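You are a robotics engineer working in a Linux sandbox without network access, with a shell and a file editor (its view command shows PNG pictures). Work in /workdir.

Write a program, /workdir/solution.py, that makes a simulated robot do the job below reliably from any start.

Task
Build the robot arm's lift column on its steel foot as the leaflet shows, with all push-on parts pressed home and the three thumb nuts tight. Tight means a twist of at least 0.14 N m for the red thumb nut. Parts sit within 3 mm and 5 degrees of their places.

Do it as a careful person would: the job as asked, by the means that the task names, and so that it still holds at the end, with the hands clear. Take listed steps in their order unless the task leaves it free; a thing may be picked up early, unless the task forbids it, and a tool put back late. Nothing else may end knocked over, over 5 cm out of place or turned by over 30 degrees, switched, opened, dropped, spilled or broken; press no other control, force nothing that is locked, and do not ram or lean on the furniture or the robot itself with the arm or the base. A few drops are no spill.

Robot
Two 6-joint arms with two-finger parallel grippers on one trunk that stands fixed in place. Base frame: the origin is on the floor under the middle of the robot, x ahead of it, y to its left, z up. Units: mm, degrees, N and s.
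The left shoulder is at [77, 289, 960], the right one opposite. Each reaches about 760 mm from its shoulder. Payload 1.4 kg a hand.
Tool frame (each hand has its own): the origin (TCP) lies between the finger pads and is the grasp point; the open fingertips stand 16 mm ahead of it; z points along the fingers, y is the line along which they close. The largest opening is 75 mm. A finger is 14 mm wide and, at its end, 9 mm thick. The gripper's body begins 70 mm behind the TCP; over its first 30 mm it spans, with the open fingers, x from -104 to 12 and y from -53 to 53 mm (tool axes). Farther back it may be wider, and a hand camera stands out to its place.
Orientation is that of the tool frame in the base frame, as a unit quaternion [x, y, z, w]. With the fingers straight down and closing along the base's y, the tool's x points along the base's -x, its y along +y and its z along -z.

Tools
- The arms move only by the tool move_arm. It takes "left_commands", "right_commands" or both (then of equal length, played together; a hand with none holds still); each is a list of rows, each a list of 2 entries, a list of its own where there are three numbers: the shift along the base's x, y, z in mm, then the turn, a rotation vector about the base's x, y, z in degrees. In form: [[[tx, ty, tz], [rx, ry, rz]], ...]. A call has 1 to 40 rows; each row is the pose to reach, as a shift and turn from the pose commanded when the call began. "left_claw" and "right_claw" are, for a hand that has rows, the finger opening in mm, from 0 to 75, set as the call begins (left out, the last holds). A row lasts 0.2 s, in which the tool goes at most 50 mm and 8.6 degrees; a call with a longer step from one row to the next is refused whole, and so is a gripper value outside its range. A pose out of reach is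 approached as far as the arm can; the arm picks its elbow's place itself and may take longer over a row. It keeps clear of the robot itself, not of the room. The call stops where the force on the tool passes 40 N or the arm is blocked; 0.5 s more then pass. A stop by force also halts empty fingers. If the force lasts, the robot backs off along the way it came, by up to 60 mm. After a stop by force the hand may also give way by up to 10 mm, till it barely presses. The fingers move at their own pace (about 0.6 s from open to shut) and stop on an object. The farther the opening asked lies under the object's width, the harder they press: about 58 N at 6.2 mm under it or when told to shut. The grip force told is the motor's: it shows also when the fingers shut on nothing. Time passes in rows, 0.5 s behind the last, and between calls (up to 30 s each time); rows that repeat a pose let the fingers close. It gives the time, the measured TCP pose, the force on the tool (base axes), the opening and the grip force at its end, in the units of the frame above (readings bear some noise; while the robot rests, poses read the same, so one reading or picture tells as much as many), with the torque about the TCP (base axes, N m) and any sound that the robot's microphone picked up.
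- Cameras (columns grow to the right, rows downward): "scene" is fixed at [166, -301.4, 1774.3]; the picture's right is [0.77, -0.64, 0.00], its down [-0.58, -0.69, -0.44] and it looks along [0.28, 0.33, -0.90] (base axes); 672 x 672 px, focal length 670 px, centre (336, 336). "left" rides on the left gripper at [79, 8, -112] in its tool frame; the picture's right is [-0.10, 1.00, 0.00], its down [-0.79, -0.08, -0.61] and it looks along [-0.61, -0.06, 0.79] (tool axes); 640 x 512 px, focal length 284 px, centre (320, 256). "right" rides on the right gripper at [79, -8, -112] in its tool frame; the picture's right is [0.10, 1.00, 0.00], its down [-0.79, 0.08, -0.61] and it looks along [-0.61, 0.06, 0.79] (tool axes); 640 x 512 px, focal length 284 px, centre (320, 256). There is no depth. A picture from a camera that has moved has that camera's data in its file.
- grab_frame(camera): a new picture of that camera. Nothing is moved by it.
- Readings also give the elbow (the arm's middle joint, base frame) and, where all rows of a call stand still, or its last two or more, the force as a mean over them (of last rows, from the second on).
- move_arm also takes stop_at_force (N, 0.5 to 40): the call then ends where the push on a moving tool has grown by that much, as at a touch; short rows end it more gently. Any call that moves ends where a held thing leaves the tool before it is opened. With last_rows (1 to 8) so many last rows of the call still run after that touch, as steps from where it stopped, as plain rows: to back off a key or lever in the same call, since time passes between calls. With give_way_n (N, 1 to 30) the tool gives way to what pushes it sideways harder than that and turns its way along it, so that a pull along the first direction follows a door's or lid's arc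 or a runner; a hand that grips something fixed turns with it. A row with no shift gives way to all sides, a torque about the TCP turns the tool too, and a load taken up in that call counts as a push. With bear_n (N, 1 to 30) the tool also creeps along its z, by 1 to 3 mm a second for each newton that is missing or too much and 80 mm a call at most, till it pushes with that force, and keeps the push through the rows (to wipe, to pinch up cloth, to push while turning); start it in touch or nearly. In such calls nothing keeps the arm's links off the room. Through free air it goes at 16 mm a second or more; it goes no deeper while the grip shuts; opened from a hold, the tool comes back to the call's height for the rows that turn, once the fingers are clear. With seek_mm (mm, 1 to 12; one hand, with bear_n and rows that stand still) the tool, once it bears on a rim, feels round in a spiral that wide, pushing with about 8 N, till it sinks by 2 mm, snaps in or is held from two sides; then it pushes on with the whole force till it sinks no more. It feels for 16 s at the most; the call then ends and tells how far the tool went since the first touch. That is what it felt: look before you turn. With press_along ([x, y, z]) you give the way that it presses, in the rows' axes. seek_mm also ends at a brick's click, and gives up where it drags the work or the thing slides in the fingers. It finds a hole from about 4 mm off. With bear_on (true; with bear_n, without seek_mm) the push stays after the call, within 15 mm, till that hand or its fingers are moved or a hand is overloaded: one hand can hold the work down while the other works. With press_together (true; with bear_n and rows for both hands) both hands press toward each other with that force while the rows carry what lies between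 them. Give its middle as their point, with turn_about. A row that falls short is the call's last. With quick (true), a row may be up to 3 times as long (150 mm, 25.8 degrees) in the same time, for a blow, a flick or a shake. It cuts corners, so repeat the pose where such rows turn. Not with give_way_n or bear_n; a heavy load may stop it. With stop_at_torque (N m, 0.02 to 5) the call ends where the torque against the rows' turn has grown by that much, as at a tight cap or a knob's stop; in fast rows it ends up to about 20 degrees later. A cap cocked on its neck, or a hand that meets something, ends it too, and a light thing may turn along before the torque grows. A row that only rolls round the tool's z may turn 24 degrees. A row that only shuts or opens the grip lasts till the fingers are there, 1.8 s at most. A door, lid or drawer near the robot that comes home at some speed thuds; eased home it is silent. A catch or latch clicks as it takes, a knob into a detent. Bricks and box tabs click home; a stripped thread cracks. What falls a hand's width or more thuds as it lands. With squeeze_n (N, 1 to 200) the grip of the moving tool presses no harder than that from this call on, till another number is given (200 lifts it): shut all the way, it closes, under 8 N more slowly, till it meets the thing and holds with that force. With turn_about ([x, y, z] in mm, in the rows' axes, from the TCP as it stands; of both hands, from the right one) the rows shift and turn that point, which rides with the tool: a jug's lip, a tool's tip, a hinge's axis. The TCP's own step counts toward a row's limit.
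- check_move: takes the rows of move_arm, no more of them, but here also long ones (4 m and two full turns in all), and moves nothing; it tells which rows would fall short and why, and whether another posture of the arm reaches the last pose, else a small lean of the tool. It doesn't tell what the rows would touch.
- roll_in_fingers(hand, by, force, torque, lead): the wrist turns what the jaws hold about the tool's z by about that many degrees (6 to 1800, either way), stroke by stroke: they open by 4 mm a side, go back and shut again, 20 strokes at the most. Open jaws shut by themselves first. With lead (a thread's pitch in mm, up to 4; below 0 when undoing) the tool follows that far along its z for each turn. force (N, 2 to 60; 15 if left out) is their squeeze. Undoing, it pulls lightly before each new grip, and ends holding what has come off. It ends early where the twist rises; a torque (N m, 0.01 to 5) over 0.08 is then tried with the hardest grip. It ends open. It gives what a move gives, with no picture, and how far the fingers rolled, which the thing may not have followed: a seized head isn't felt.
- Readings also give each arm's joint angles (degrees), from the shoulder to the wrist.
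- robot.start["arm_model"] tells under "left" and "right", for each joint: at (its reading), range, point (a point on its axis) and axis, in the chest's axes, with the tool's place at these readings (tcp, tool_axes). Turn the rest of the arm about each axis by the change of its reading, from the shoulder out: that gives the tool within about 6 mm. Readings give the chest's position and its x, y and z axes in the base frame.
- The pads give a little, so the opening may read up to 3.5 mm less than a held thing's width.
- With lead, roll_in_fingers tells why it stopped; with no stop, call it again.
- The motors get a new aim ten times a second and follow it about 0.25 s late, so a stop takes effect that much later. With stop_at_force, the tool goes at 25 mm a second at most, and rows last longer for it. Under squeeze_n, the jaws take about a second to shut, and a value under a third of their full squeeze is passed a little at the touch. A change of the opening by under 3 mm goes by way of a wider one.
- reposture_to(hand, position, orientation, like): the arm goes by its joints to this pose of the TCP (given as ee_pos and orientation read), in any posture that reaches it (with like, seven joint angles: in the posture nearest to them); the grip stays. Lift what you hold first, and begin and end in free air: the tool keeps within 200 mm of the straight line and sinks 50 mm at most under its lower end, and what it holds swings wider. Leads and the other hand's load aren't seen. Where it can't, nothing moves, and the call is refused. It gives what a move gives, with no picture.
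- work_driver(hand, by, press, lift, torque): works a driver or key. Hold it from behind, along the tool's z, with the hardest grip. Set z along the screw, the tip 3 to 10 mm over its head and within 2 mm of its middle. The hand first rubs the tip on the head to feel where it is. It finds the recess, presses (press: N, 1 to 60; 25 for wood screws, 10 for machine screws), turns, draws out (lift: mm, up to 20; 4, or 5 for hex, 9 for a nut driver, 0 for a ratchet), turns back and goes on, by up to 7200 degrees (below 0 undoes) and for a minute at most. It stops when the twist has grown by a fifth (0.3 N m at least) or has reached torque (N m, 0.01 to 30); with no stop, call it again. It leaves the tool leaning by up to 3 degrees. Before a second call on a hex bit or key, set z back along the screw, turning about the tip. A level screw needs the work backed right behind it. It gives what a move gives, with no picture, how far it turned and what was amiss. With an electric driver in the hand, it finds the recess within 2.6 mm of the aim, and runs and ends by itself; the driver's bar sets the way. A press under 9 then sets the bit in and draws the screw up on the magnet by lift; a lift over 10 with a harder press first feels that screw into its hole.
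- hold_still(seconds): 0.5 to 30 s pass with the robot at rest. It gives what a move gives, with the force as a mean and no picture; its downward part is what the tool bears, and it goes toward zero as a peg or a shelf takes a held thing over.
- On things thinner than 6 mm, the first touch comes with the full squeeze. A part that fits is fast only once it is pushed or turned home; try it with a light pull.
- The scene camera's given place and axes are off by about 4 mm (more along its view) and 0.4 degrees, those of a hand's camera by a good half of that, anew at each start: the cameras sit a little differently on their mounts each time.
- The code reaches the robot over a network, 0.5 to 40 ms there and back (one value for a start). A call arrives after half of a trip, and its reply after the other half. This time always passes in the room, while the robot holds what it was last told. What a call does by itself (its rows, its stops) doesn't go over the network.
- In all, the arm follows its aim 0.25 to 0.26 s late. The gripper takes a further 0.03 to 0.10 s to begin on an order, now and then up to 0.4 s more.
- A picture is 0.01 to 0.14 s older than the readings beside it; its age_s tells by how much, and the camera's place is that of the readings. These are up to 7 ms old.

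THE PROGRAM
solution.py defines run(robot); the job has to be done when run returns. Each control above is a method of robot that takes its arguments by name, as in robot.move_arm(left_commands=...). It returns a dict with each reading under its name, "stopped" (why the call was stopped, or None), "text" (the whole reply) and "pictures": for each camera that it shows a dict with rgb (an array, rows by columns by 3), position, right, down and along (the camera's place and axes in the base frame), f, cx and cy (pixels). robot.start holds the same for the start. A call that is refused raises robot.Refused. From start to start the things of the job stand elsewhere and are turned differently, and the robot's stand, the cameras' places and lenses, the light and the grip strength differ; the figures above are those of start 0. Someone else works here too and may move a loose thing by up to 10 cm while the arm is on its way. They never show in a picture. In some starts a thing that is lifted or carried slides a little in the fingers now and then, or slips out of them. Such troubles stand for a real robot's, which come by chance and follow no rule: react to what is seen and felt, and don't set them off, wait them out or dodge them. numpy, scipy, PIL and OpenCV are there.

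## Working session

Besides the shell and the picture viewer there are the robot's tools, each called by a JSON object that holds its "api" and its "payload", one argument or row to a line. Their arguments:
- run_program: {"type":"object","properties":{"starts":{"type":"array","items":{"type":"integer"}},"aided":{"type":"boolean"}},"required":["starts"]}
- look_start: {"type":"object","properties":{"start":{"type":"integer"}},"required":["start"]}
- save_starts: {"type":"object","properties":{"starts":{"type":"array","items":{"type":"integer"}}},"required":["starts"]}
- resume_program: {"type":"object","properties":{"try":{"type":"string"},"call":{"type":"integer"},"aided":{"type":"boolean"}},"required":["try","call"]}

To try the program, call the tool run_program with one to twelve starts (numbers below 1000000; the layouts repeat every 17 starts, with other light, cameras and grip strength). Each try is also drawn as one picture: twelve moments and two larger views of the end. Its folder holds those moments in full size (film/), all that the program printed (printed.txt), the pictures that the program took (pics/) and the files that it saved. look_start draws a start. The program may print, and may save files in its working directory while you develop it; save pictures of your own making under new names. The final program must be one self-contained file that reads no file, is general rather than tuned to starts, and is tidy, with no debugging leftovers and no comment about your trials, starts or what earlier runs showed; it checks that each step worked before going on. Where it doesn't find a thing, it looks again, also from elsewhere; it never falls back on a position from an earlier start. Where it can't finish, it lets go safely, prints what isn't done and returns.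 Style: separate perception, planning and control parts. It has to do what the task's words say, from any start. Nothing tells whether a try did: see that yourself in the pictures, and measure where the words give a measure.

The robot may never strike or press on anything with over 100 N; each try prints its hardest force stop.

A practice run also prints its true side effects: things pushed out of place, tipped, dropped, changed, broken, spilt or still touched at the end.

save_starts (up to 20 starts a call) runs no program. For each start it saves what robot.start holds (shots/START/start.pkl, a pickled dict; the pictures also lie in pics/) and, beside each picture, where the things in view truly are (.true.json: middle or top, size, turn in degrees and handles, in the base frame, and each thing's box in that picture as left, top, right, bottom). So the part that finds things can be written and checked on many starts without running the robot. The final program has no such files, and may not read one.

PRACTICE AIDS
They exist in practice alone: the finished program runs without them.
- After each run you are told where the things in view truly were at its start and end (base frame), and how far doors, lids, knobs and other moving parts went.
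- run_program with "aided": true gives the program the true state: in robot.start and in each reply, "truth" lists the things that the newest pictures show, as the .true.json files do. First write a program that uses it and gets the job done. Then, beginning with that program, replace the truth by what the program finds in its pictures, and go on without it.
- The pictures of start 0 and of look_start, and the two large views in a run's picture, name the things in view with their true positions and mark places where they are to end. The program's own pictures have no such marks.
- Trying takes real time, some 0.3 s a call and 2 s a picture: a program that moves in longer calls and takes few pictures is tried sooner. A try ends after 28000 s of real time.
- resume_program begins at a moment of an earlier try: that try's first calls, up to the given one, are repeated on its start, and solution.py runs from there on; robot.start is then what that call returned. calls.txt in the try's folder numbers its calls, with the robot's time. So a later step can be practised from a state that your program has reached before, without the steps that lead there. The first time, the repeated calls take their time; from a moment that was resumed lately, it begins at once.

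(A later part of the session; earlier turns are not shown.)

```bash
cd /workdir; cat src/70_arm* src/75_hands* src/80_survey*
```

```text
# ======================================================================================
# Control: the arms
# ======================================================================================

class Trouble(Exception):
    """A step didn't go as planned; it may be tried again."""


class Slipped(Trouble):
    """The held part has left the hand, above this place."""

    def __init__(self, place):
        super().__init__("it slipped out of the fingers")
        self.place = place


class Failure(Exception):
    """A step can't be done."""


@dataclass
class Load:
    """What a hand holds: the thing as it lay, the grip, the thing's pose in the tool frame as it
    was gripped and as it was last seen, and its width as the jaws have found it."""
    thing: Thing
    grip: Grip
    gripped: np.ndarray
    place: np.ndarray
    width: float = 0


class Arm:
    """One arm. The robot reads and takes poses as its motors have them; this class converts
    between those and true poses by the calibrated errors."""

    def __init__(self, robot, name):
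        self.robot, self.name, self.side = robot, name, SIDES[name]
        self.errors = np.zeros(len(ARM_ERROR_SPREAD))
        self.reply = robot.start
        self.aim = self.read_pose
        self.play = 0
        self.load = None
        self.sounds = ""
        picture = robot.start["pictures"][name]
        self.read_mounts = [inv(self.read_pose) @ camera_pose(picture)]
        self.seen_mount = fit_mount(picture, self.read_mounts[0], round(self.opening))[0]

    def reading(self, what):
        return np.array(self.reply[f"{self.name}_{what}"])

    @property
    def read_pose(self):
        return pose(self.reading("ee_pos"), Rotation.from_quat(self.reading("orientation")).as_matrix())

    @property
    def opening(self):
        return float(self.reading("grip_width"))

    @property
    def pose(self):
        return self.true_pose(inverse(self.side, self.read_pose)[0], self.play, self.errors)

    @property
    def posture(self):
        return inverse(self.side, self.pose)[0]

    @property
    def cargo(self):
        """Points all over what the hand holds, tool frame."""
        return None if self.load is None else apply(self.load.place, self.load.thing.kind.shape.surface)

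    def mount(self, errors=None):
        return nudge(self.seen_mount, (self.errors if errors is None else errors)[..., 12:])

    def base_error(self, errors):
        base = pose(shoulder(self.side))
        return nudge(base, errors[..., 6:12]) @ inv(base)

    def true_pose(self, motors, play, errors):
        links = motors + errors[..., :6] + sag(self.side, motors) - [BASE_PLAY * play, 0, 0, 0, 0, 0]
        return self.base_error(errors) @ forward(self.side, links)

    def motors_for(self, T):
        links, slack = inverse(self.side, inv(self.base_error(self.errors)) @ T)
        motors = links - self.errors[:6] - sag(self.side, links)
        return motors, np.minimum(slack + 5, inverse(self.side, forward(self.side, motors))[1])

    def solve(self, T):
        """The postures for true poses, as the planner sees them, and the slack left at each."""
        q, slack = inverse(self.side, T)
        return q, np.minimum(slack + 1.5, self.motors_for(T)[1])

    def take(self, reply):
        """Notes the reply to a call. Tells why the call was cut short, if it was."""
        self.reply = reply
        self.listen(reply)
        cut = reply["stopped"] or next((str(value) for key, value in reply.items() if "out of reach" in key), None)
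        if cut:
            self.aim = self.read_pose
        if self.load and ("left the tool" in str(cut) or not self.grips(self.load.width, 6)):
            place, self.load = (self.pose @ self.load.place)[:3, 3], None
            tell(self, f"SLIP at {place.round()} {cut}")  #dev
            raise Slipped(place)
        return cut

    def listen(self, reply):
        self.sounds += str(reply.get("heard") or "")

    @property
    def clicked(self):
        return "snap" in self.sounds or "click" in self.sounds

    def grips(self, width, within=3.5):
        """Whether the shut jaws have something of about this width between them."""
        return abs(self.opening + 1 - width) < within and self.opening > 1.5

    def send(self, aims, claw=None, **options):
        """Runs through poses as the motors have them."""
        if claw is not None:
            options[f"{self.name}_claw"] = float(np.clip(claw, 0, OPEN))
        while len(aims):
            turns = turn_vector(aims[:40, :3, :3] @ self.aim[:3, :3].T)
            n = max(1, np.argmax(np.r_[np.linalg.norm(turns, axis=1), 180] > 165))
            rows = np.stack([aims[:n, :3, 3] - self.aim[:3, 3], turns[:n]], 1)
            try:
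                reply = self.robot.move_arm(**{f"{self.name}_commands": rows.round(3).tolist()}, **options)
            except self.robot.Refused as refusal:
                raise Trouble(f"a move was refused: {refusal}") from refusal
            self.aim, aims = aims[n - 1], aims[n:]
            cut = self.take(reply)
            if cut:
                return cut
        return None

    def run(self, poses, pace=35.0, **options):
        """Follows true poses at up to pace mm a row, easing in and out."""
        motors = self.motors_for(poses)[0]
        held = inverse(self.side, self.read_pose)[0][0] - BASE_PLAY * self.play
        for row in motors:
            if abs(row[0] - held) > 0.1:
                self.play, held = np.sign(row[0] - held), row[0]
            row[0] += BASE_PLAY * self.play
        return self.drive(motors, pace, **options)

    def drive(self, motors, pace, **options):
        """Follows angles of the motors."""
        motors = np.vstack([inverse(self.side, self.aim)[0], motors.clip(*JOINT_RANGE.T)])
        poses = forward(self.side, motors)
        shifts = np.linalg.norm(np.diff(poses[:, :3, 3], axis=0), axis=1)
        turns = np.linalg.norm(turn_vector(poses[1:, :3, :3] @ np.swapaxes(poses[:-1, :3, :3], 1, 2)), axis=1)
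        rows = np.r_[0, np.cumsum(np.maximum(shifts, 5 * turns) / pace + 1e-6)]
        n = int(rows[-1]) + 1
        marks = (np.arange(1, n + 1) if n < 3 else np.r_[np.arange(0.5, n), n]) / n * rows[-1]
        return self.send(forward(self.side, np.stack([np.interp(marks, rows, q) for q in motors.T], 1)), **options)

    def trim(self):
        """In free air, moves the noted aim toward the reading, so that the next move makes up for the sag."""
        lag = gap(self.aim, self.read_pose)
        self.aim = nudge(self.aim, lag * np.interp(np.linalg.norm(lag[:3]), (1, 4), (0.5, 1)))

    def slide(self, T, pace=12.0, **options):
        """Goes straight through free air to the true pose T."""
        cut = self.run(line(self.pose, T), pace, **options)
        self.trim()
        return cut

    def settle(self, T, within=1.0):
        """Goes to T, and makes up for what the soft joints fell short of it."""
        for _ in range(3):
            self.slide(T, 6)
            error = gap(self.pose, T)
            if np.linalg.norm(error[:3]) < within and np.linalg.norm(error[3:]) < 0.7:
                break

    def bear(self, T, force, **options):
        """From a touch at T, pushes straight down with so many newtons."""
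        motors = self.motors_for(T)[0] + [BASE_PLAY * self.play, 0, 0, 0, 0, 0]
        return self.drive(motors + overdrive(self.side, motors, (0, 0, -force)), 8, **options)

    def take_hold(self, load):
        """Shuts the jaws; tells whether the load is between them."""
        self.send(self.aim[None], 0, squeeze_n=200)
        tell(self, "shut")  #dev
        kind, width = load.thing.kind, load.grip.width
        self.load = load if self.grips(width, 3.5 if kind is kind.part else 0.2 * width + 9) else None
        load.width = self.opening + 1
        return self.load is not None

    def let_go(self, opening):
        self.load = None
        self.send(self.aim[None], opening)
        self.trim()

    def look(self):
        reply = self.robot.grab_frame(camera=self.name)
        self.listen(reply)
        picture = reply["pictures"][self.name]
        view = View(picture, camera_pose(picture))
        view.arm, view.opening, view.play, view.read_camera = self, round(self.opening), self.play, view.camera
        if len(self.read_mounts) < 8:
            self.read_mounts.append(inv(self.read_pose) @ view.camera)
        return self.place_view(view)

    def place_view(self, view):
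        """Sets a view's pose by the present calibration."""
        first = self.read_mounts[0]
        read_mount = nudge(first, np.mean([gap(first, other) for other in self.read_mounts], 0))
        view.joints = inverse(self.side, view.read_camera @ inv(read_mount))[0]
        view.set_tool(self.true_pose(view.joints, view.play, self.errors))
        return view
class Hands:
    """Both arms at the bench: moves that keep clear of what is on it, and of each other."""

    def __init__(self, arms, bench):
        self.arms, self.bench, self.ways_in = arms, bench, {}

    def partner(self, arm):
        return self.arms[arm is self.arms[0]]

    def terrain(self, arm, sweep=()):
        """What an arm has to keep clear of, with its partner as it stands and at the tool poses of sweep."""
        other = self.partner(arm)
        hand = hand_points(other.side, round(other.opening))[::3]
        hand = hand if other.load is None else np.vstack([hand, other.cargo])
        postures = inverse(other.side, np.array([other.pose, *sweep]))[0]
        return self.bench.terrain(points=arm_points(other.side, postures, hand).reshape(-1, 3))

    def route(self, arm, T, opening):
        """The postures out of where the hand is, through free air, and in to T, each with a pace; or None."""
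        terrain, widest = self.terrain(arm), max(arm.opening, opening)
        if arm_room(terrain, arm.side, arm.solve(T)[0], opening, at_work=True)[0] < 0:
            return None
        out = way_out(terrain, arm, arm.pose, arm.opening, widest, arm.cargo)
        if arm in self.ways_in and arm_room(terrain, arm.side, out[-1], widest, arm.cargo)[0] < 0:
            out = np.vstack([joint_line(arm.posture, self.ways_in[arm][-1]), self.ways_in[arm][::-1]])
        back = way_out(terrain, arm, T, opening, widest, arm.cargo)[::-1]
        between = find_path(terrain, arm, out[-1], back[0], widest, arm.cargo)
        return None if between is None else [(out, 18), (between, 30 if arm.load else 38), (back, 16)]

    def travel(self, arm, T, opening=None, first=True):
        """Takes the tool to T, and sets the opening on the way. If need be, the partner makes way."""
        opening = None if opening is None or abs(opening - arm.opening) < 1 else opening
        legs = self.route(arm, T, opening or arm.opening)
        if legs is None and first:
            self.park(self.partner(arm), first=False)
            legs = self.route(arm, T, opening or arm.opening)
        if legs is None:
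            raise Trouble("there is no free way")
        self.ways_in[arm] = legs[2][0]
        for part, claw in [(legs, None)] if opening is None else [(legs[:1], None), (legs[1:2], opening), (legs[2:], None)]:
            postures = np.vstack([leg for leg, _ in part])
            if len(postures) > 1 or claw is not None:
                pace = np.concatenate([np.full(len(leg), pace) for leg, pace in part])
                cut = arm.run(forward(arm.side, postures), pace, claw=claw)
                arm.trim()
                if cut: tell(arm, "CUT")  #dev
                if cut and np.linalg.norm(gap(arm.pose, forward(arm.side, postures[-1]))[:3]) > 15:
                    raise Trouble(f"the {arm.name} arm was stopped: {cut}")

    def park(self, arm, first=True):
        T = tool_at((270, 470 * arm.side, 1020), 39 * arm.side, 10)
        if np.linalg.norm(arm.pose[:3, 3] - T[:3, 3]) > 30:
            self.travel(arm, T, None if arm.load else OPEN, first)

    def observe(self, arm, kind, part, sweep=()):
        """Brings the other arm to where it best sees a part, clear of the sweep; returns that arm, or None."""
        other = self.partner(arm)
        blockers = self.bench.blockers() + [(hand_shape(round(arm.opening), arm.side), arm.pose, 1.0)]
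        T = vantage(self.terrain(other, sweep), other, kind, part, blockers, (arm.pose @ arm.mount())[:3, 3])
        with suppress(Trouble):
            if T is not None:
                self.travel(other, T, OPEN, first=False)
                return other
        self.park(other, first=False)
        return None
# ======================================================================================
# Control: looking round
# ======================================================================================

OVERVIEW = [(400, 60), (330, 290), (600, 260), (600, 40), (330, -70)]
FOOT_VIEWS = [(45, 45, 280, 12, -15), (20, 25, 260, 12, 10), (-20, 25, 260, 5, -10), (-45, 45, 280, 12, 15), (80, 55, 290, 0, 0)]


class Scout:
    """Finds out where things are, and keeps the arms calibrated by them."""

    def __init__(self, hands):
        self.hands, self.bench, self.views = hands, hands.bench, []

    def look_from(self, arm, T):
        self.hands.park(self.hands.partner(arm))
        self.hands.travel(arm, T, OPEN)
        return arm.look()

    def look_at(self, target, swing=0, nearest=190, arms=None):
        """A view of target by the nearer arm that can give one, or None."""
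        for arm in arms or sorted(self.hands.arms, key=lambda arm: -arm.side * target[1]):
            T = overlook(self.bench.terrain(), arm, np.array(target), nearest, swing)
            if T is not None:
                with suppress(Trouble):
                    return self.look_from(arm, T)
        return None

    def note(self, view, angle=3, reach=9, without=None):
        """Takes the sightings of the foot and of the known things from a view, and calibrates anew."""
        bench = self.bench
        result = match_foot(view, bench.foot, angle, bench.built)
        if result.quality > 0.5 and result.edges > 250:
            sight(view, bench.stand, result.pose)
        for thing in bench.loose:
            others = bench.blockers(thing)
            if thing is not without and view.coarseness(thing.pose) < 1.6 and showing([view], thing.kind, thing.pose, others):
                result = locate(view, thing.kind, thing.pose, reach, 4, others)
                if result.quality > 0.62:
                    sight(view, thing, result.pose)
        self.views.append(view)

    def calibrate(self):
        calibrate(self.hands.arms, self.views)

    def find_foot(self):
        """Takes an overview from high up, and looks on till two views agree on where the foot stands."""
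        views, spotted = [], []
        for swing in (0, 35, -35):
            fresh = [self.look_at((x, y * arm.side, TABLE), swing, arms=[arm]) for arm in self.hands.arms for x, y in OVERVIEW]
            views += filter(None, fresh)
            mat = find_mat(views)
            for T in (T for T in (spot_foot(view, mat) for view in filter(None, fresh)) if T is not None):
                log("spotted", T[:2, 3], yaw_of(T))  #dev
                if any(np.linalg.norm(gap(T, other) * [1, 1, 0, 0, 0, 3]) < 70 for other in spotted):
                    self.bench.stand, self.bench.built = Thing(STAND, T), alone(FOOT)
                    return views
                spotted.append(T)
        raise Trouble("the foot can't be found")

    def survey(self):
        bench = self.bench
        overview = self.find_foot()
        for view in overview:
            self.note(view, 8)
        self.calibrate()
        self.map_surroundings(overview)
        wanted = {kind: len(kind.seats) for kind in ORDER}
        doubtful = self.adopt(detect(overview, wanted, bench.bodies(), bench.mat), SURE)
        self.keep_clear(doubtful, wanted)
        views = list(overview)
        for arm in self.hands.arms[::-1]:
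            terrain, bearing = bench.terrain(), bearing_from(arm, bench.foot[:3, 3])
            for swing, *more in FOOT_VIEWS:
                T = viewpoint(arm, bench.foot[:3, 3] + [0, 0, 90], bearing + swing, *more)
                q, slack = arm.solve(T)
                if slack > 4 and arm_room(terrain, arm.side, q, OPEN)[0] > ROOMY:
                    with suppress(Trouble):
                        views.append(self.look_from(arm, T))
                        self.note(views[-1], 4, 14)
            self.calibrate()
        self.map_surroundings(overview)
        self.gather(wanted, views, doubtful)
        bench.fixtures += [(CUP, raised(thing.pose, -SPINDLE.rest)) for thing in bench.loose if thing.kind is SPINDLE]

    def follow_foot(self):
        """Makes sure where the foot stands, for work on the column may shift it."""
        bench, steps = self.bench, []
        for look in [arm.look for arm in self.hands.arms] + [lambda: self.look_at(bench.foot[:3, 3])]:
            view = look()
            result = view and refit_foot(view, bench)
            if result: log("foot", result.quality, result.edges, gap(bench.foot, result.pose), truth_foot(view.arm.robot))  #dev
            if result and result.quality > 0.45 and result.edges > 250:
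                steps.append(gap(bench.foot, result.pose) * [1, 1, 0, 0, 0, 1])
                if np.linalg.norm(steps[-1] * [1, 1, 0, 0, 0, 2]) < 3.5:
                    return
            if len(steps) == 2:
                break
        if steps:
            bench.stand = Thing(STAND, nudge(bench.foot, np.mean(steps, 0)))
            log("FOOT MOVED", np.mean(steps, 0))  #dev

    def map_surroundings(self, views):
        self.bench.mat = find_mat(views)
        leaflet, self.beyond = find_surroundings(views, self.bench.mat)
        self.bench.fixtures, self.bench.unseen = [leaflet], [self.beyond]

    def missing(self, wanted):
        counts = {kind: count - sum(thing.kind.part is kind for thing in self.bench.loose) for kind, count in wanted.items()}
        return {kind: count for kind, count in counts.items() if count > 0}

    def adopt(self, things, least):
        """Takes the things of at least this quality as known, and returns the others."""
        for thing in (thing for thing in things if thing.quality >= least):
            self.bench.loose.append(thing)
            for view, T in thing.seen:
                sight(view, thing, T)
        self.calibrate()
        return [thing for thing in things if thing.quality < least]

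    def keep_clear(self, doubtful, wanted):
        """Makes the arms keep clear of whatever may be one of the things that aren't known yet."""
        missing, table = self.missing(wanted), pose((0, 0, TABLE))
        self.bench.unseen = [self.beyond] + [(thing.kind.shape, thing.pose) for thing in doubtful]
        self.bench.unseen += [(LOW_THINGS, table)] * bool(missing)
        if SPINDLE in missing and not any(thing.kind is SPINDLE for thing in doubtful):
            self.bench.unseen.append((LOW_THINGS, raised(table, 90)))

    def gather(self, wanted, views, doubtful=(), hints=(), dropped=False):
        """Looks on, from near and from several sides, till so many loose things of each kind are known.
        hints are the places where things were lost; what has dropped may lie in any way."""
        bench = self.bench
        for attempt, (swing, least) in enumerate(((0, 0.72), (45, 0.62), (-45, 0.55), (0, LIKELY if hints else 0.5))):
            missing = self.missing(wanted)
            if not missing:
                break
            self.keep_clear(doubtful, wanted)
            targets = [*hints, *(thing.pose for thing in doubtful)]
            allowed = open_ground(bench.bodies() + [(thing.kind.shape, thing.pose) for thing in doubtful], bench.mat)
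            for kind, count in missing.items():
                if views and sum(thing.kind.part is kind and thing.quality > 0.58 for thing in doubtful) < count:
                    targets += colour_peaks(views, kind, count + 1, allowed)
            if attempt > bool(hints) + any(thing.quality > 0.55 for thing in doubtful if hints):
                targets += bench.blind_spots(views, 1.5 if attempt == 1 + bool(hints) else 1.0)
            fresh = []
            for T in sorted(targets, key=lambda T: T[1, 3]):
                if not any(view.coarseness(T) < 0.95 for view in showing(fresh, BUSH, T, bench.blockers())):
                    fresh += filter(None, [self.look_at(T[:3, 3], swing)])
            for view in fresh:
                self.note(view, 3, 12)
            self.calibrate()
            views += fresh
            if dropped or (hints and attempt > 1):
                finds = detect_fallen(views, *missing, hints, bench.bodies(), bench.mat)
                doubtful = self.adopt(finds, least if attempt else 1)
            else:
                doubtful = self.adopt(detect(views, missing, bench.bodies(), bench.mat), min(least, 0.58) if hints else least)
        self.bench.unseen = [self.beyond]
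        for view in views:
            view.fade()
```

```bash
cd /workdir; cat src/85_insertion*
```

```text
# ======================================================================================
# Control: putting a held part on
# ======================================================================================

# Where a part that has met a rim is tried next, in mm from where the pictures put it. It is looked
# at anew before each round.
DITHER = [[(0, 0), (0, 0.9), (0.8, -0.5), (-0.8, -0.5)], [(0, 0), (0, -1.3), (1.1, 0.7), (-1.1, 0.7)],
          [(1.9, 0), (0, 1.9), (-1.9, 0), (0, -1.9), (1.4, 1.4), (-1.4, -1.4), (1.4, -1.4), (-1.4, 1.4)]]
SEATED = 2.2


class Insertion:
    """Slides the part that a hand holds on to its seat, while the other hand's camera watches.
    Heights are those of the part above its seat; tool is the tool's pose for the seat itself."""

    # Forces, each with the heights between which it is used.
    PRESSES = ((10, 0, 6), (18, 0, 3.2))

    def __init__(self, hands, plan):
        self.hands, self.bench, self.plan = hands, hands.bench, plan
        self.arm, self.load, self.goal = plan.arm, plan.arm.load, plan.goal
        self.kind, self.watcher = self.load.thing.kind, None
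        self.tool = self.goal @ inv(self.load.place)

    @property
    def height(self):
        return self.arm.pose[2, 3] - self.tool[2, 3]

    def sweep(self):
        """The further poses that the tool will take."""
        return ()

    def run(self):
        arm, kind, level = self.arm, self.kind, self.kind.entry
        self.hands.travel(arm, raised(self.tool, level + HOVER))
        self.watcher = self.hands.observe(arm, kind, raised(self.goal, level + 4), self.sweep())
        for _ in range(3):
            arm.sounds, slip = "", None
            try:
                self.work_on([gate for gate in kind.gates if self.plan.drop + 4 < gate <= level])
            except Slipped as slipped:
                slip = slipped
            except Trouble:
                if self.withdraw():
                    raise
            felt_home = not slip and self.is_home(self.height)
            self.release()
            height, sureness = self.inspect()
            if sureness < LIKELY and not felt_home:
                self.hands.observe(self.hands.partner(arm), kind, self.goal)
                height, sureness = self.inspect()
                if sureness < LIKELY:
                    raise slip or Slipped(self.goal[:3, 3])
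            log("seen at", height, sureness, arm.sounds, "truth", truth_of(self.bench, arm.robot, kind, self.goal))  #dev
            if sureness < LIKELY or self.is_home(height, sureness):
                return
            if not self.regrip(height):
                if felt_home:
                    return
                raise Failure("it has stuck where the hand can't take it")
            level = height + 3
        raise Failure("it won't go home")

    def views(self, height, hands=None):
        """A view from each hand, placed by the column's own edges."""
        views, part = [hand.look() for hand in hands or (self.arm, self.watcher) if hand], raised(self.goal, height)
        before, quality = [view.tool for view in views], []  #dev
        for view in views:
            view.blockers += [(hand_shape(views[0].opening, self.arm.side), views[0].tool, 0.6)] * (view.arm is self.watcher)
            held = part if self.arm.load is None else views[0].tool @ self.load.place
            anchor(view, self.bench, part[:3, 3], [(self.kind.shape, held, 1.5)])
            quality.append(anchor.quality)  #dev
        log("anchor", quality, *[(view.tool - T)[:3, 3] for view, T in zip(views, before)], end="")  #dev
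        return views

    def sense(self, height):
        """Where the held part is seen, which is about so high."""
        views, load = self.views(height), self.load
        held, slid = fit_held(views, self.bench, self.kind, load.gripped, load.grip.swivel)
        keep("sense", views, [(self.kind.name, held.pose)])  #dev
        if held.quality > 0.25:
            load.place = inv(views[0].tool) @ held.pose
            load.gripped = load.place if slid else load.gripped
        return views[0].tool @ load.place

    def align(self, height):
        """Brings the part right over its seat, at this height."""
        arm, terrain = self.arm, self.bench.terrain()
        for attempt in range(4):
            seen = self.sense(height)
            goal = self.goal if self.kind.symmetry else self.goal @ hinge(2, yaw_of(inv(self.goal) @ seen))
            off, self.tool = gap(raised(goal, height), seen), goal @ inv(seen) @ arm.pose
            log("off", off, "truth", truth_of(self.bench, arm.robot, self.kind, self.goal))  #dev
            q, slack = arm.solve(raised(goal @ inv(self.load.place), np.linspace(self.plan.drop + 2, height, 4)))
            if slack.min() < -1 or arm_room(terrain, arm.side, q, arm.opening, at_work=True).min() < 0:
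                raise Trouble("it lies badly in the hand")
            if np.linalg.norm(off[:2]) < 1.5 and abs(off[2]) < 3 and np.linalg.norm(off[3:]) < 1.2:
                break
            arm.settle(raised(self.tool, height))

    def shift(self, *heights, limit=14):
        """Goes straight up or down through these heights, till it meets something."""
        heights = [self.height, *heights]
        way = np.concatenate([np.linspace(a, b, int(abs(a - b) / 8) + 2)[1:] for a, b in zip(heights, heights[1:])])
        self.arm.run(raised(self.tool, way), 4.5, stop_at_force=limit)
        log(f"{heights[-1]:.0f}:{self.height:.1f}", (self.arm.pose - self.tool)[:2, 3], self.arm.reading("contact_force")[2], self.arm.sounds, end=";")  #dev

    def work_on(self, gates):
        for gate in gates:
            if gate != gates[0]:
                self.shift(gate + 5)
                if self.height > gate + 10:
                    return
            self.pass_gate(gate, look=gate == gates[0] or bool(self.kind.symmetry))
        self.finish()

    def pass_gate(self, gate, look):
        """Works the part past a rim: where it meets that, it is lifted and tried beside."""
        for offsets in DITHER:
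            if look:
                self.align(gate + 4)
            centre, look = self.tool, True
            for offset in offsets:
                self.tool = pose((*offset, 0)) @ centre
                if self.passes(gate):
                    return
                self.arm.run(raised(self.tool, np.array([self.height + 4, gate + 8])), 6, stop_at_force=14)
        raise Trouble("it doesn't find its way in")

    def passes(self, gate):
        self.shift(gate + 3, max(gate - 6, self.plan.drop))
        return self.height < gate - 3

    def finish(self):
        self.shift(self.plan.drop or -1.5)
        if not self.plan.drop and self.height < 6:
            self.press()

    def press(self):
        """Presses harder and harder, till the part is home or is found to rest on a rim."""
        for force, lowest, highest in self.PRESSES:
            if self.arm.clicked or not lowest < self.height < highest:
                break
            self.arm.bear(self.tool, force)
            tell(self.arm, f"bear {force} at {self.height:.1f}", self.tool)  #dev
        self.arm.bear(raised(self.tool, max(self.height, 0)), 0)

    def is_home(self, height, sureness=LIKELY):
        return height < SEATED

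    def withdraw(self):
        """Lifts the part clear of the column; tells whether it came."""
        self.shift(self.kind.entry + HOVER)
        self.arm.trim()
        return self.height > self.kind.entry + 3

    def release(self):
        above = min(self.height + 25, self.kind.entry + HOVER)
        self.arm.let_go(self.load.grip.width + RELEASE_SPARE)
        self.arm.slide(raised(self.tool, above))

    def inspect(self):
        views = self.views(0)
        keep("done", views, [(self.kind.name, self.goal)])  #dev
        self.off, sureness = find_on_column(views, self.bench, self.kind, self.goal)
        return self.off[2], sureness

    def regrip(self, height):
        """Takes hold again of a part that is seen to have stuck on its way down; tells whether it has it."""
        if np.linalg.norm(gap(self.arm.pose, raised(self.tool, self.height))) > 10:
            self.hands.travel(self.arm, raised(self.tool, self.kind.entry + HOVER), self.load.grip.width + RELEASE_SPARE)
        self.shift(max(height, self.plan.drop), limit=10)
        if abs(self.height - height) < 6 and self.arm.take_hold(self.load):
            return True
        Insertion.release(self)
        return False


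class HangOn(Insertion):
    """The carriage, which has play on its rods. It has to lie straight for the rod bearings to go in."""

    ASKEW = 1.3

    def run(self):
        super().run()
        plan = abs(self.off[5]) > self.ASKEW and plan_touch(self.bench, self.hands.arms, self.kind, self.goal)
        for attempt in range(3):
            if plan and abs(self.off[5]) > self.ASKEW:
                with suppress(Trouble):
                    self.straighten(plan, -0.7 * self.off[5] * bool(attempt))

    def straighten(self, plan, beyond):
        """Shuts the jaws lightly on the carriage where it ought to lie, or so many degrees beyond."""
        arm, opening = plan.arm, pick_opening(plan.grip)
        self.arm, self.watcher, self.tool = arm, None, self.goal @ hinge(2, beyond) @ plan.hold
        self.bench.unseen.append((self.kind.shape, self.goal))
        try:
            self.hands.park(self.hands.partner(arm))
            self.hands.travel(arm, raised(self.tool, 20), opening)
        finally:
            self.bench.unseen.pop()
        self.tool = arm.pose @ inv(self.views(0)[0].tool) @ self.tool
        arm.settle(raised(self.tool, 20))
        self.shift(0, limit=10)
        arm.send(arm.aim[None], 0, squeeze_n=12)
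        tell(arm, "straighten", self.tool)  #dev
        arm.let_go(opening)
        arm.slide(raised(self.tool, 20))
        self.inspect()
        log("askew", self.off, "truth", truth_of(self.bench, arm.robot, self.kind, self.goal))  #dev


class PushOn(Insertion):
    """A part that has to be pressed till it clicks."""

    PRESSES = ((6, -20, 20), (11, -20, 2.6), (17, -20, -0.5))

    def passes(self, gate):
        if super().passes(gate) or gate < 8:
            self.press()
        return self.arm.clicked

    def finish(self):
        if not self.arm.clicked:
            self.press()

    def is_home(self, height, sureness=LIKELY):
        return height < SEATED + 2 if self.arm.clicked else height < 1 and sureness > 0.68


class LayIn(Insertion):
    """A ring on the spindle, which the fingers can't follow into its pocket. It is let go just above
    that, and pressed flat with their tips."""

    def release(self):
        arm, top = self.arm, self.kind.height - self.load.grip.point[2]
        arm.let_go(self.load.grip.width + RELEASE_SPARE)
        if self.height < top + 4:
            arm.slide(raised(self.tool, top + 7))
            arm.let_go(13)
            arm.slide(raised(self.tool, top + 2), 4)
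            arm.bear(raised(self.tool, top), 10)
            tell(arm, f"tap at {self.height - top:.1f}", self.tool)  #dev
            arm.bear(raised(self.tool, top + 3), 0)
        super().release()


class ScrewOn(Insertion):
    """A nut, which the hand turns down stroke by stroke."""

    TWIST, SPARE = 0.17, 15
    angle = strokes = misses = 0

    def turned(self, angles):
        """The tool's poses once it has gone round the nut by these angles."""
        axis = pose((self.tool @ self.load.place)[:3, 3])
        return axis @ hinge(2, angles) @ inv(axis) @ self.tool

    def sweep(self):
        return self.turned(-np.arange(0, self.plan.stroke + 1, 12))

    def swing(self, angle, height, wait=0, step=14, **options):
        """Takes the hand round the nut to an angle, after waiting for so many rows. Tells why it stopped short."""
        n = int(abs(angle - self.angle) / step) + 1
        poses = raised(self.turned(np.r_[np.full(wait + 1, self.angle), np.linspace(self.angle, angle, n + 1)[1:]]), height)
        cut = self.arm.send(forward(self.arm.side, self.arm.motors_for(poses)[0]), quick=step > 8, **options)
        self.angle = angle + wrap(yaw_of(self.arm.pose @ inv(poses[-1]))) * bool(cut)
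        log(f"swing {self.angle:.0f} z {height:.1f}", (self.arm.pose - raised(self.turned(self.angle), height))[:3, 3], self.arm.reading("contact_force"), str(self.arm.reading("wrist_torque")[2]), self.arm.opening, str(cut or "")[30:50], self.arm.sounds)  #dev
        return cut

    def passes(self, gate):
        """Turns the nut on the stud's end, and tries by a light pull whether the thread has taken."""
        self.shift(gate + 3, THREAD_LENGTH - 2.5)
        self.swing(-self.plan.stroke, THREAD_LENGTH - 2.5, step=8)
        self.swing(self.angle, THREAD_LENGTH + 4.5, 1, 8)
        seen, sureness = self.inspect()
        log("pull", self.height, seen, sureness, truth_foot(self.arm.robot))  #dev
        if (seen if sureness > LIKELY else self.height - 0.8) < THREAD_LENGTH + 2.3:
            return True
        self.swing(0, THREAD_LENGTH + 6)
        return False

    def centre(self, height):
        """With the jaws open round the nut, sees how far the hand is off and makes up for that."""
        should = raised(self.goal @ self.plan.hold, height)
        off = (self.views(height - 2, [self.arm])[0].tool - should)[:3, 3]
        log("centre", off, truth_foot(self.arm.robot))  #dev
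        self.tool = pose(-off.clip(-6, 6)) @ self.tool

    def stroke(self, height, **options):
        """Goes back with open jaws and turns the nut on. Tells whether its twist has stopped the hand."""
        self.swing(0, height + 2, 1, claw=self.load.grip.width + self.SPARE)
        if self.strokes % 9 == 0 or self.misses:
            self.centre(height + 2)
        cut = self.swing(-self.plan.stroke, height, claw=0, **options)
        self.strokes += 1
        self.misses = 0 if self.arm.grips(self.load.grip.width) else self.misses + 1
        if self.misses > 2:
            raise Slipped(self.goal[:3, 3])
        return "torque" in str(cut) and not self.misses

    def finish(self):
        """Runs the nut down with a light grip, then turns it till the twist stops the hand at once."""
        lead, stops = self.plan.stroke / 360 * THREAD_PITCH, 0
        self.swing(self.angle, THREAD_LENGTH - 1, step=8)
        self.tool = pose((self.tool @ self.load.place - self.goal)[:3, 3]) @ self.goal @ self.plan.hold
        self.arm.load, self.load.place = None, inv(self.plan.hold)
        try:
            for height in np.arange(THREAD_LENGTH - 2 * lead, 0, -lead):
                self.stroke(height, wait=3, squeeze_n=18)
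            for _ in range(int(4 / lead)):
                stopped = self.stroke(0, wait=5, step=6, squeeze_n=34, stop_at_torque=self.TWIST)
                if stopped and stops and self.angle > -45:
                    return
                stops += stopped
        finally:
            self.tool, self.angle = self.turned(self.angle), 0
        if not stops:
            self.release()
            raise Failure("it doesn't get tight")


JOINTS = {"slides": Insertion, "hangs": HangOn, "clicks": PushOn, "lies": LayIn, "screws": ScrewOn}
```

```bash
cd /workdir; cat src/88_fitter* src/90_job*; cat dev/exp11.py dev/dry.py dev/devkit.py
```

```text
# ======================================================================================
# Control: fetching parts
# ======================================================================================

class Fitter:
    """Takes parts from the table and brings them to the column."""

    def __init__(self, hands, scout):
        self.hands, self.scout, self.bench = hands, scout, hands.bench
        self.last_seen, self.dropped = [], False

    def lose(self, thing, reason):
        self.bench.loose.remove(thing)
        self.last_seen.append(thing.pose)
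        self.dropped |= thing.kind is not thing.kind.part
        raise Trouble(reason)

    def note_drop(self, place):
        self.last_seen.append(pose((*place[:2], TABLE)))
        self.dropped = True

    def look_closely(self, arm, thing, part, reach):
        """The fit of a thing that is expected at the pose part. What the platform hides is taken on trust."""
        view = arm.look()
        if PLATFORM.hides(view.camera[:3, 3], apply(part, thing.kind.shape.points)).mean() > 0.6:
            return Fit(part, LIKELY, 0, None)
        found = relocate(view, thing.kind, part, reach, self.bench.blockers(thing))
        log("pick fit", found.quality, gap(part, found.pose)); keep("pick", [view], [(thing.kind.name, found.pose)])  #dev
        return found

    def pick(self, plan, thing):
        arm, bench = plan.arm, self.bench
        self.hands.park(self.hands.partner(arm))
        expected, hold = thing.pose @ hinge(2, plan.pick_turn), slanted(plan.hold, plan.slant)
        planned = reach_for(expected, hold)
        self.hands.travel(arm, raised(planned, LIFT), pick_opening(plan.grip))
        found = self.look_closely(arm, thing, expected, 7.5)
        if found.quality < 0.4:
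            self.lose(thing, "it isn't where it was")
        lying = Thing(thing.kind, raised(found.pose, expected[2, 3] - found.pose[2, 3]))
        T = reach_for(found.pose, hold)
        if np.linalg.norm(gap(planned, T)) > 6:
            q, slack = arm.solve(raised(T, np.array([0, 15, LIFT])))
            if slack.min() < 0 or arm_room(bench.terrain(thing), arm.side, q, arm.opening, at_work=True).min() < 0:
                bench.loose[bench.loose.index(thing)] = lying
                raise Trouble("it has been moved")
        if arm.run(raised(T, np.array([LIFT * 0.7, 4])), 10, stop_at_force=12) and arm.pose[2, 3] > T[2, 3] + 7:
            tell(arm, "TOUCH", T)  #dev
            arm.slide(raised(T, LIFT))
            self.lose(thing, "something is in the way")
        arm.trim()
        closer = self.look_closely(arm, thing, found.pose, 3)
        part = closer.pose if closer.quality > max(0.5, found.quality - 0.15) else found.pose
        T = reach_for(part, hold)
        arm.slide(T, 4)
        place = squared_up(inv(arm.pose) @ part, inv(plan.hold), plan.grip.point)
        log("hold", gap(inv(plan.hold), place))  #dev
        if not arm.take_hold(Load(lying, plan.grip, place, place)):
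            arm.let_go(pick_opening(plan.grip))
            arm.slide(raised(T, LIFT))
            self.lose(thing, "the fingers have missed it")
        bench.loose.remove(thing)
        arm.slide(raised(T, LIFT))

    def set_down(self, arm, spot):
        """Puts the held part on the table. What isn't set down flat has to be looked for anew."""
        load, T = arm.load, spot @ inv(arm.load.place)
        kind = load.thing.kind
        self.hands.travel(arm, raised(T, LIFT))
        arm.slide(raised(T, 6))
        arm.run(line(arm.pose, raised(T, -3)), 2.5, stop_at_force=8)
        tell(arm, "set down", T)  #dev
        part = arm.pose @ load.place
        if kind is kind.part and lean_of(spot) < 5:
            self.bench.loose.append(Thing(kind, upright(part, TABLE + kind.rest)))
        else:
            self.note_drop(part[:3, 3])
        arm.let_go(pick_opening(load.grip))
        arm.slide(raised(T, LIFT))

    def put_back(self):
        for arm in self.hands.arms:
            if arm.load:
                self.hands.park(self.hands.partner(arm))
                spot = plan_return(self.bench, arm)
                if spot is None:
                    raise Trouble("there is no place to put it down")
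                self.set_down(arm, spot)

    def stock(self, kind, count):
        """The loose parts of a kind, or a fallen one if none stands. If fewer than count are known, the others are looked for."""
        self.scout.gather({kind: count}, [], hints=self.last_seen, dropped=self.dropped)
        if not self.scout.missing({kind: count}):
            self.last_seen, self.dropped = [], False
        things = [thing for thing in self.bench.loose if thing.kind.part is kind]
        if not things:
            raise Failure("it can't be found")
        return [thing for thing in things if thing.kind is kind] or things[:1]

    def put_on(self, plan, kind):
        load = plan.arm.load
        attitude = load.thing.kind.attitude
        load.thing.kind, load.gripped, load.place = kind, load.gripped @ attitude, load.place @ attitude
        try:
            JOINTS[kind.joint](self.hands, plan).run()
            self.bench.built.append((kind.shape, inv(self.bench.foot) @ plan.goal))
        finally:
            self.scout.follow_foot()

    def fit_part(self, kind, seat):
        bench, arms, failed, relays, reason = self.bench, self.hands.arms, [], 0, None
        for _ in range(14):
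            plan = None
            try:
                self.put_back()
                things = self.stock(kind, len(kind.seats) - kind.seats.index(seat))
                plan, thing, direct = plan_transfer(bench, arms, things, bench.foot @ pose(seat), failed, relays)
                relays += not direct
                if not thing:
                    (plan, thing), direct = plan_clearing(bench, arms, things[0], failed), False
                if not thing:
                    raise Failure("it is out of reach")
                log("plan", direct, plan.arm.name, "merit", plan.merit, "tilt", plan.tilt, "grip", plan.grip.point, plan.grip.width, "drop", plan.drop, "stroke", plan.stroke, "slant", plan.slant, "t", plan.arm.robot.clock, thing.kind.name)  #dev
                self.pick(plan, thing)
                if not direct:
                    self.set_down(plan.arm, plan.goal)
                elif plan.goal is not None:
                    return self.put_on(plan, kind)
            except Trouble as trouble:
                log("TROUBLE", repr(trouble), where(trouble))  #dev
                reason = trouble
                if isinstance(trouble, Slipped):
                    self.note_drop(trouble.place)
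                elif plan:
                    failed.append(plan)
        raise Failure(f"it failed time and again: {reason}")
# ======================================================================================
# The job
# ======================================================================================

def run(robot):
    hands = Hands([Arm(robot, name) for name in SIDES], Bench())
    scout = Scout(hands)
    fitter, steps = Fitter(hands, scout), [(kind, seat) for kind in ORDER for seat in kind.seats]
    try:
        scout.survey()
        while steps:
            fitter.fit_part(*steps[0])
            steps.pop(0)
    except (Trouble, Failure) as reason:
        print(f"Stopped at the {steps[0][0].name}: {reason}.")
    with suppress(Trouble):
        fitter.put_back()
    for arm in hands.arms:
        with suppress(Trouble):
            hands.park(arm)
    print("Not fitted: " + ", ".join(kind.name for kind, _ in steps) + "." if steps else "The lift column is built.")
def run(robot):
    sys.stdout=open('log.txt','w',buffering=1); robot=Spy(robot)
    import os,glob
    no=os.getcwd().split('start')[-1]; cfg=json.load(open('/workdir/dev/cfg.json')); cfg=cfg.get(no,cfg); i=-1
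    try:
        if cfg.get('state'):
            S,robot.n=load_state(cfg['state'],robot)[:2]; H=S.hands
            for a in H.arms: a.reply=robot.start if 'left_ee_pos' in robot.start else a.reply; a.sounds=''
        else:
            H=Hands([Arm(robot,h) for h in SIDES],Bench()); S=Scout(H); S.survey()
            if robot.all: report(truth_bench(robot.all),H.bench.loose,H.bench.stand)
            else: print(len(H.bench.loose),'found')
        F=Fitter(H,S); STEPS=[(k,s) for k in ORDER for s in k.seats]
        for i in cfg['list'] if 'list' in cfg else range(*cfg['steps']):
            kind,seat=STEPS[i]; save_state(f'state{i}.pkl',(S,robot.n)); print('==',i,kind.name,seat,'call',robot.n,'t',robot.clock,'cpu',round(time.process_time()))
            F.fit_part(kind,seat)
            for v in S.views: v.fade()
            if robot.clock>cfg.get('until',9999): break
        for a in H.arms: H.park(a)
        save_state(f'state{i+1}.pkl',(S,robot.n)); print('== 99 end call',robot.n,'t',robot.clock)
    except Exception as e:
        print('ERR',repr(e)[:200],where(e),'t',robot.clock)
        for v in S.views: v.fade()
        save_state('error.pkl',(S,robot.n))
import lib,sys
from lib import *
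src=open('devkit.py').read(); exec(src,lib.__dict__); from lib import *
verbose='-v' in sys.argv; notes=[]
class Fake:
    Refused=ValueError
    def __init__(s,start):
        s.start=start; s.r={k:v for k,v in start.items() if k not in('pictures','truth')}; s.r['stopped']=None; s.n=0; s.width=0; s.all=[]; s.truth=[]; s.rows=0; s.clock=0
        s.cmd={h:pose(start[h+'_ee_pos'],Rotation.from_quat(start[h+'_orientation']).as_matrix()) for h in SIDES}
    def move_arm(s,**k):
        s.n+=1
        for h in SIDES:
            if h+'_commands' in k:
                R=np.array([[[0]*3]*2]+k[h+'_commands'],float); s.rows+=len(R)+1.5
                assert np.linalg.norm(np.diff(R[:,0],axis=0),axis=1).max()<=50,'long row'
                M=turn(R[:,1]); d=turn_vector(M[1:]@M[:-1].transpose(0,2,1)); assert np.linalg.norm(d,axis=1).max()<=(25 if k.get('quick') else 8.6),'wide row'
                T=s.cmd[h]; s.cmd[h]=T=pose(T[:3,3]+R[-1,0],M[-1]@T[:3,:3])
                s.r[h+'_ee_pos']=T[:3,3]; s.r[h+'_orientation']=Rotation.from_matrix(T[:3,:3]).as_quat()
                if h+'_claw' in k: s.r[h+'_grip_width']=k[h+'_claw'] or s.width
        return dict(s.r,stopped='torque' if 'stop_at_torque' in k else None)
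def log(*a,end=''):
    if verbose: print(*map(fmt,a))
    if a[0]=='vantage' and a[1]<0.12: notes.append(f'v{a[1]:.2f}')
    if a[0]=='plan': notes.append(('' if a[1] else 'R')+f'{a[2][0]}{a[6]}'+(f' m{a[4]:.0f}' if a[4]<20 and a[1] else '')+(f' d{a[11]}' if a[11] else '')+(' SHAFT' if a[9]==4.6 else '')+(f' s{a[13]:.0f}' if a[13] else ''))
    if a[0]=='plan' and a[15]: notes.append(f'slant{a[15]}')
    if a[0]=='TROUBLE': notes.append(f'TR {a[1][8:40]} {a[2][14:]}')
lib.log=log; lib.keep=lib.tell=lambda *a:0
Insertion.sense=lambda s,h:s.arm.pose@s.load.place; Insertion.inspect=lambda s:(0,1); Insertion.off=np.array([0,0,0,0,0,2.]); Insertion.views=lambda s,h:[Fake2(s.arm.pose)]; Fake2=namedtuple('V','tool')
Arm.look=lambda s:None; Fitter.look_closely=lambda s,a,t,T,r:Fit(T,1,1,0)
ScrewOn.passes=lambda s,g:(s.swing(-s.plan.stroke,3,step=8),True)[1]
Scout.gather=Scout.follow_foot=ScrewOn.centre=lambda *a,**k:None
PushOn.press=lambda s:setattr(s.arm,'sounds','snap')
pick0=Fitter.pick
def pick(s,plan,thing): plan.arm.robot.width=plan.grip.width-1; return pick0(s,plan,thing)
Fitter.pick=pick
def setup(s):
    if isinstance(s,str):
        d=pickle.load(open(f'../shots/0/start.pkl','rb')); R=Fake(d); S=load_state('../runs/'+s,R)[0]; H=S.hands; b=H.bench; H.ways_in=getattr(H,"ways_in",{})
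        for a in H.arms: a.load=None; T=tool_at((270,470*a.side,1020),39*a.side,10); R.cmd[a.name]=a.aim=T; a.let_go(OPEN)
        for t in b.loose: t.seen=[]
        b.fixtures[0]=(LEAFLET,b.fixtures[0][1])
        return R,H,Fitter(H,S)
    d=pickle.load(open(f'../shots/{s}/start.pkl','rb')); R=Fake(d); arms=[Arm(R,h) for h in SIDES]
    b=truth_bench(sum((json.load(open(f'../shots/{s}/pics/000_{c}.true.json'))['things'] for c in('scene','left','right')),[]))
    rng=np.random.default_rng(s)
    for k in ORDER:
        while sum(t.kind is k for t in b.loose)<len(k.seats):
            t=Thing(k,pose((*b.foot[:2,3],TABLE))); sp=b.free_spots(t); sp=sp[(sp[:,0]>240)&(sp[:,0]<b.mat[1,0]-150)]; t.pose=pose(sp[rng.integers(len(sp))]); b.loose.append(t)
    H=Hands(arms,b); return R,H,Fitter(H,Scout(H))
if __name__=='__main__':
  lo,hi=map(int,sys.argv[1].split('-'))
  for s in [int(a) if a.isdigit() else a for a in sys.argv[2:] if a!='-v']:
    R,H,F=setup(s); b=H.bench; t0=time.process_time(); print('S',s,end=': ')
    for i,(kind,seat) in enumerate([(k,x) for k in ORDER for x in k.seats][:hi]):
        notes.clear(); n=len(b.built)
        try:
            if i>=lo: F.fit_part(kind,seat)
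        except (Trouble,Failure,AssertionError) as e:
            notes.append(f'ERR {e} @'+'>'.join(f.f_code.co_name for f,_ in traceback.walk_tb(e.__traceback__))[18:])
            frames=[f for f,_ in traceback.walk_tb(e.__traceback__)]
            for a in H.arms: a.load=None; T=tool_at((270,470*a.side,1020),39*a.side,10); R.cmd[a.name]=a.aim=T; a.let_go(OPEN)
        if len(b.built)==n:
            b.built.append((kind.shape,pose(seat))); same=[t for t in b.loose if t.kind is kind]
            if len(same)>len(kind.seats)-1-kind.seats.index(seat): b.loose.remove(same[0])
        if i>=lo: print(kind.name.split()[-1][:4],*notes,end='; ',flush=True)
    print('| calls',R.n,'t',round(R.rows*0.2),'cpu',round(time.process_time()-t0),flush=True)
import sys, pickle, time, traceback, json
np.set_printoptions(precision=2,suppress=True,linewidth=190)
LEAF=Shape(prisms=[box(t*0.5,200,-215,215,0,t*0.866+12) for t in range(0,300,12)])
class Spy:
    def __init__(s,robot):
        s.robot=robot; s.start=robot.start; s.Refused=robot.Refused; s.n=0; s.clock=0; s.truth=robot.start.get('truth',[]); s.all=list(s.truth)
    def __getattr__(s,name):
        def call(**kw):
            s.n+=1; r=getattr(s.robot,name)(**kw); s.clock=r.get('clock',s.clock); s.last=r; s.truth=r.get('truth',s.truth); s.all+=r.get('truth',[]) if name=='grab_frame' else []
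            return r
        return call
def truth_pose(t,oy=0): return hinge(2,t.get('yaw',0),(*t['centre'][:2],TABLE))@pose([0,oy,0])
def azimuth(side,p): return np.degrees(np.arctan2(p[1]-300*side,p[0]-60))
def draw(view,items,scale=3,crop=None,color=(255,0,255)):
    x0,y0,x1,y1=crop or (0,0,view.rgb.shape[1],view.rgb.shape[0])
    im=cv2.resize(view.rgb[y0:y1,x0:x1],None,fx=scale,fy=scale,interpolation=cv2.INTER_CUBIC)
    for i,(sh,T) in enumerate(items):
        _,uv,_=view.outline(alone(sh),T,[(a,b,0) for a,b in items[:i]+items[i+1:]])
        for u in uv: cv2.circle(im,(int(round(((u[0]-x0+.5)*scale-.5)*8)),int(round(((u[1]-y0+.5)*scale-.5)*8))),5,color if i==0 else (0,255,255),-1,cv2.LINE_AA,3)
    return im
def around(view,p,half):
    u=np.round(view.project(np.array([p],float))[0]).astype(int); h,w=view.rgb.shape[:2]
    x=int(np.clip(u[0]-half,0,w-2*half)); y=int(np.clip(u[1]-half,0,h-2*half)); return (x,y,x+2*half,y+2*half)
NAMES={'stepper motor':(MOTOR,3.5),'orange carriage':(CARRIAGE,-7),'white top plate':(PLATE,-29),'blue micro servo':(SERVO,0),'limit switch module':(SWITCH,0),'red-sealed ball bearing':(BEARING,0),
 'black bump stop':(STOP,0),'blue shaft coupler':(COUPLER,0),'yellow pinion':(PINION,0),'flanged rod bearing':(BUSH,0),'threaded spindle':(SPINDLE,0),'purple hand wheel':(WHEEL,0),'red thumb nut':(NUT,0)}
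KINDS={k.name:k for k in [STAND]+ORDER+[f for k in ORDER for f in k.fallen]}
def truth_add(b,truth):
    for t in truth:
        if t['name'] in NAMES:
            k,oy=NAMES[t['name']]; T=raised(truth_pose(t,oy),4*(k is SPINDLE))
            if t['foot_top_z'][0]<750 and np.linalg.norm(T[:2,3]-b.foot[:2,3])>70 and not any(x.kind is k and np.linalg.norm(x.pose[:2,3]-T[:2,3])<10 for x in b.loose): b.loose.append(Thing(k,T))
def truth_bench(truth,b=None):
    tr={t['name']:t for t in truth}; b=b or Bench(); b.stand=Thing(STAND,truth_pose(tr['column foot'],-5)); b.built=alone(FOOT); sp=tr['threaded spindle']['centre']
    b.unseen=[(LEAF,pose([sp[0]+66,sp[1]+60,TABLE])),(CUP,pose([sp[0],sp[1],TABLE])),(Shape(prisms=[box(0,900,-790,sp[1]-400,0,235)]),pose([0,0,TABLE]))]
    truth_add(b,truth); b.mat=np.array([[-290,-269],[250,379]])+sp[:2]; return b
import io
class Pk(pickle.Pickler):
    def persistent_id(s,o):
        if isinstance(o,Spy): return ('robot',)
        if isinstance(o,type) and o.__module__==Spy.__module__: return ('class',o.__name__)
        if isinstance(o,Kind): return ('kind',o.name)
        if isinstance(o,Shape):
            for k in KINDS.values():
                if k.shape is o: return ('shape',k.name)
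            if o is FOOT: return ('foot',)
def save_state(path,obj):
    with open(path,'wb') as f: Pk(f).dump(obj)
def load_state(path,robot=None):
    class U(pickle.Unpickler):
        def persistent_load(s,p): return globals()[p[1]] if p[0]=='class' else robot if p[0]=='robot' else FOOT if p[0]=='foot' else KINDS[p[1]] if p[0]=='kind' else KINDS[p[1]].shape
    return U(open(path,'rb')).load()
def freeze(v):
    return dict(rgb=v.rgb,f=v.focal,centre=v.centre,camera=v.camera,tool=v.tool,opening=v.opening,side=v.arm.side)
def thaw(d):
    v=View(dict(rgb=d['rgb'],f=d['f'],cx=d['centre'][0]+.5,cy=d['centre'][1]+.5),d['camera'],[(hand_shape(d['opening']),d['tool'],1.2)]); v.tool=d['tool']; v.side=d['side']; v.opening=d['opening']; return v
def report(b,T,stand,every=False):
    G=stand.pose@inv(b.foot); out=[]; tr=[(x.kind,G@x.pose) for x in b.loose]; ds=[]
    for t in T:
        d=[(np.linalg.norm(P[:2,3]-t.pose[:2,3]),wrap(yaw_of(P)-yaw_of(t.pose),360/max(k.symmetry,1))*bool(k.symmetry)) for k,P in tr if k is t.kind]
        d=min(d) if d else (-1,0); other=[k.name[:6] for k,P in tr if k is not t.kind and np.linalg.norm(P[:2,3]-t.pose[:2,3])<15]
        o=f'{t.kind.name[:4]} {t.quality*100:.0f}'+(f' {d[0]:.0f}' if 0<=d[0]<15 else ' ?' if t.kind in (NUT,WHEEL) and not other else f' FALSE{other}{t.pose[:2,3].round()}')+(f'/{d[1]:.0f}' if abs(d[1])>4 else '')
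        if every or t.quality<SURE or 'F' in o or '/' in o: out.append(o)
        if 0<=d[0]<15: ds.append(d[0])
    print('  ',len(T),'; '.join(out),'| err',np.round(np.percentile(ds or [0],(50,100)),1))
    m=[(k.name,P[:2,3].round().tolist()) for k,P in tr if not any(t.kind is k and np.linalg.norm(P[:2,3]-t.pose[:2,3])<15 for t in T)]
    if m: print('   missed:',m)
KEPT=0
def keep(tag,views,items):
    global KEPT
    KEPT+=1
    pickle.dump(dict(tag=tag,views=[freeze(v) for v in views],items=[(n,T) for n,T in items]),open(f'k{KEPT:03d}_{tag}.pkl','wb')); print(f'  k{KEPT}')
def fmt(x):
    if isinstance(x,(float,np.floating)): return f'{x:.2f}' if abs(x)<2 else f'{x:.1f}'
    if isinstance(x,np.ndarray): return '['+' '.join(f'{v:.1f}' for v in x.ravel())+']'
    if isinstance(x,(tuple,list)): return '('+','.join(map(fmt,x))+')'
    return str(x)
def log(*a,end='\n'): print(' ',*map(fmt,a),end=end)
def tell(arm,tag='',T=None):
    log(tag,f'c{arm.robot.n}',*([] if T is None else ['d',(arm.pose-T)[:2,3]]),'F',arm.reading('contact_force'),'w',arm.opening,str(arm.reply['stopped'] or '')[:50],arm.sounds)
def truth_of(b,robot,kind,goal):
    out=[]; F=[t for t in robot.all if t['name']=='column foot']
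    if not F: return out
    foot=truth_pose(F[-1],-5); seat=inv(b.foot)@goal
    for t in robot.truth:
        if t['name'] in NAMES and NAMES[t['name']][0] is kind and np.linalg.norm(np.array(t['centre'][:2])-foot[:2,3])<85:
            out.append((apply(inv(foot),[truth_pose(t,NAMES[t['name']][1])[:3,3]])[0][:2]-seat[:2,3],np.array(t['foot_top_z'])-TABLE-seat[2,3],round(wrap(t['yaw']-F[-1]['yaw'],180))*bool(kind.symmetry),t['tilt']))
    return sorted(out,key=lambda o:np.linalg.norm(o[0]))[0] if out else ()
def where(e): return '>'.join(f'{f.f_code.co_name}:{n}' for f,n in traceback.walk_tb(e.__traceback__))
def truth_foot(robot):
    F=[t for t in robot.truth if t['name']=='column foot']
    return (np.array(F[0]['centre']),F[0]['yaw'],F[0]['tilt']) if F else ()
```

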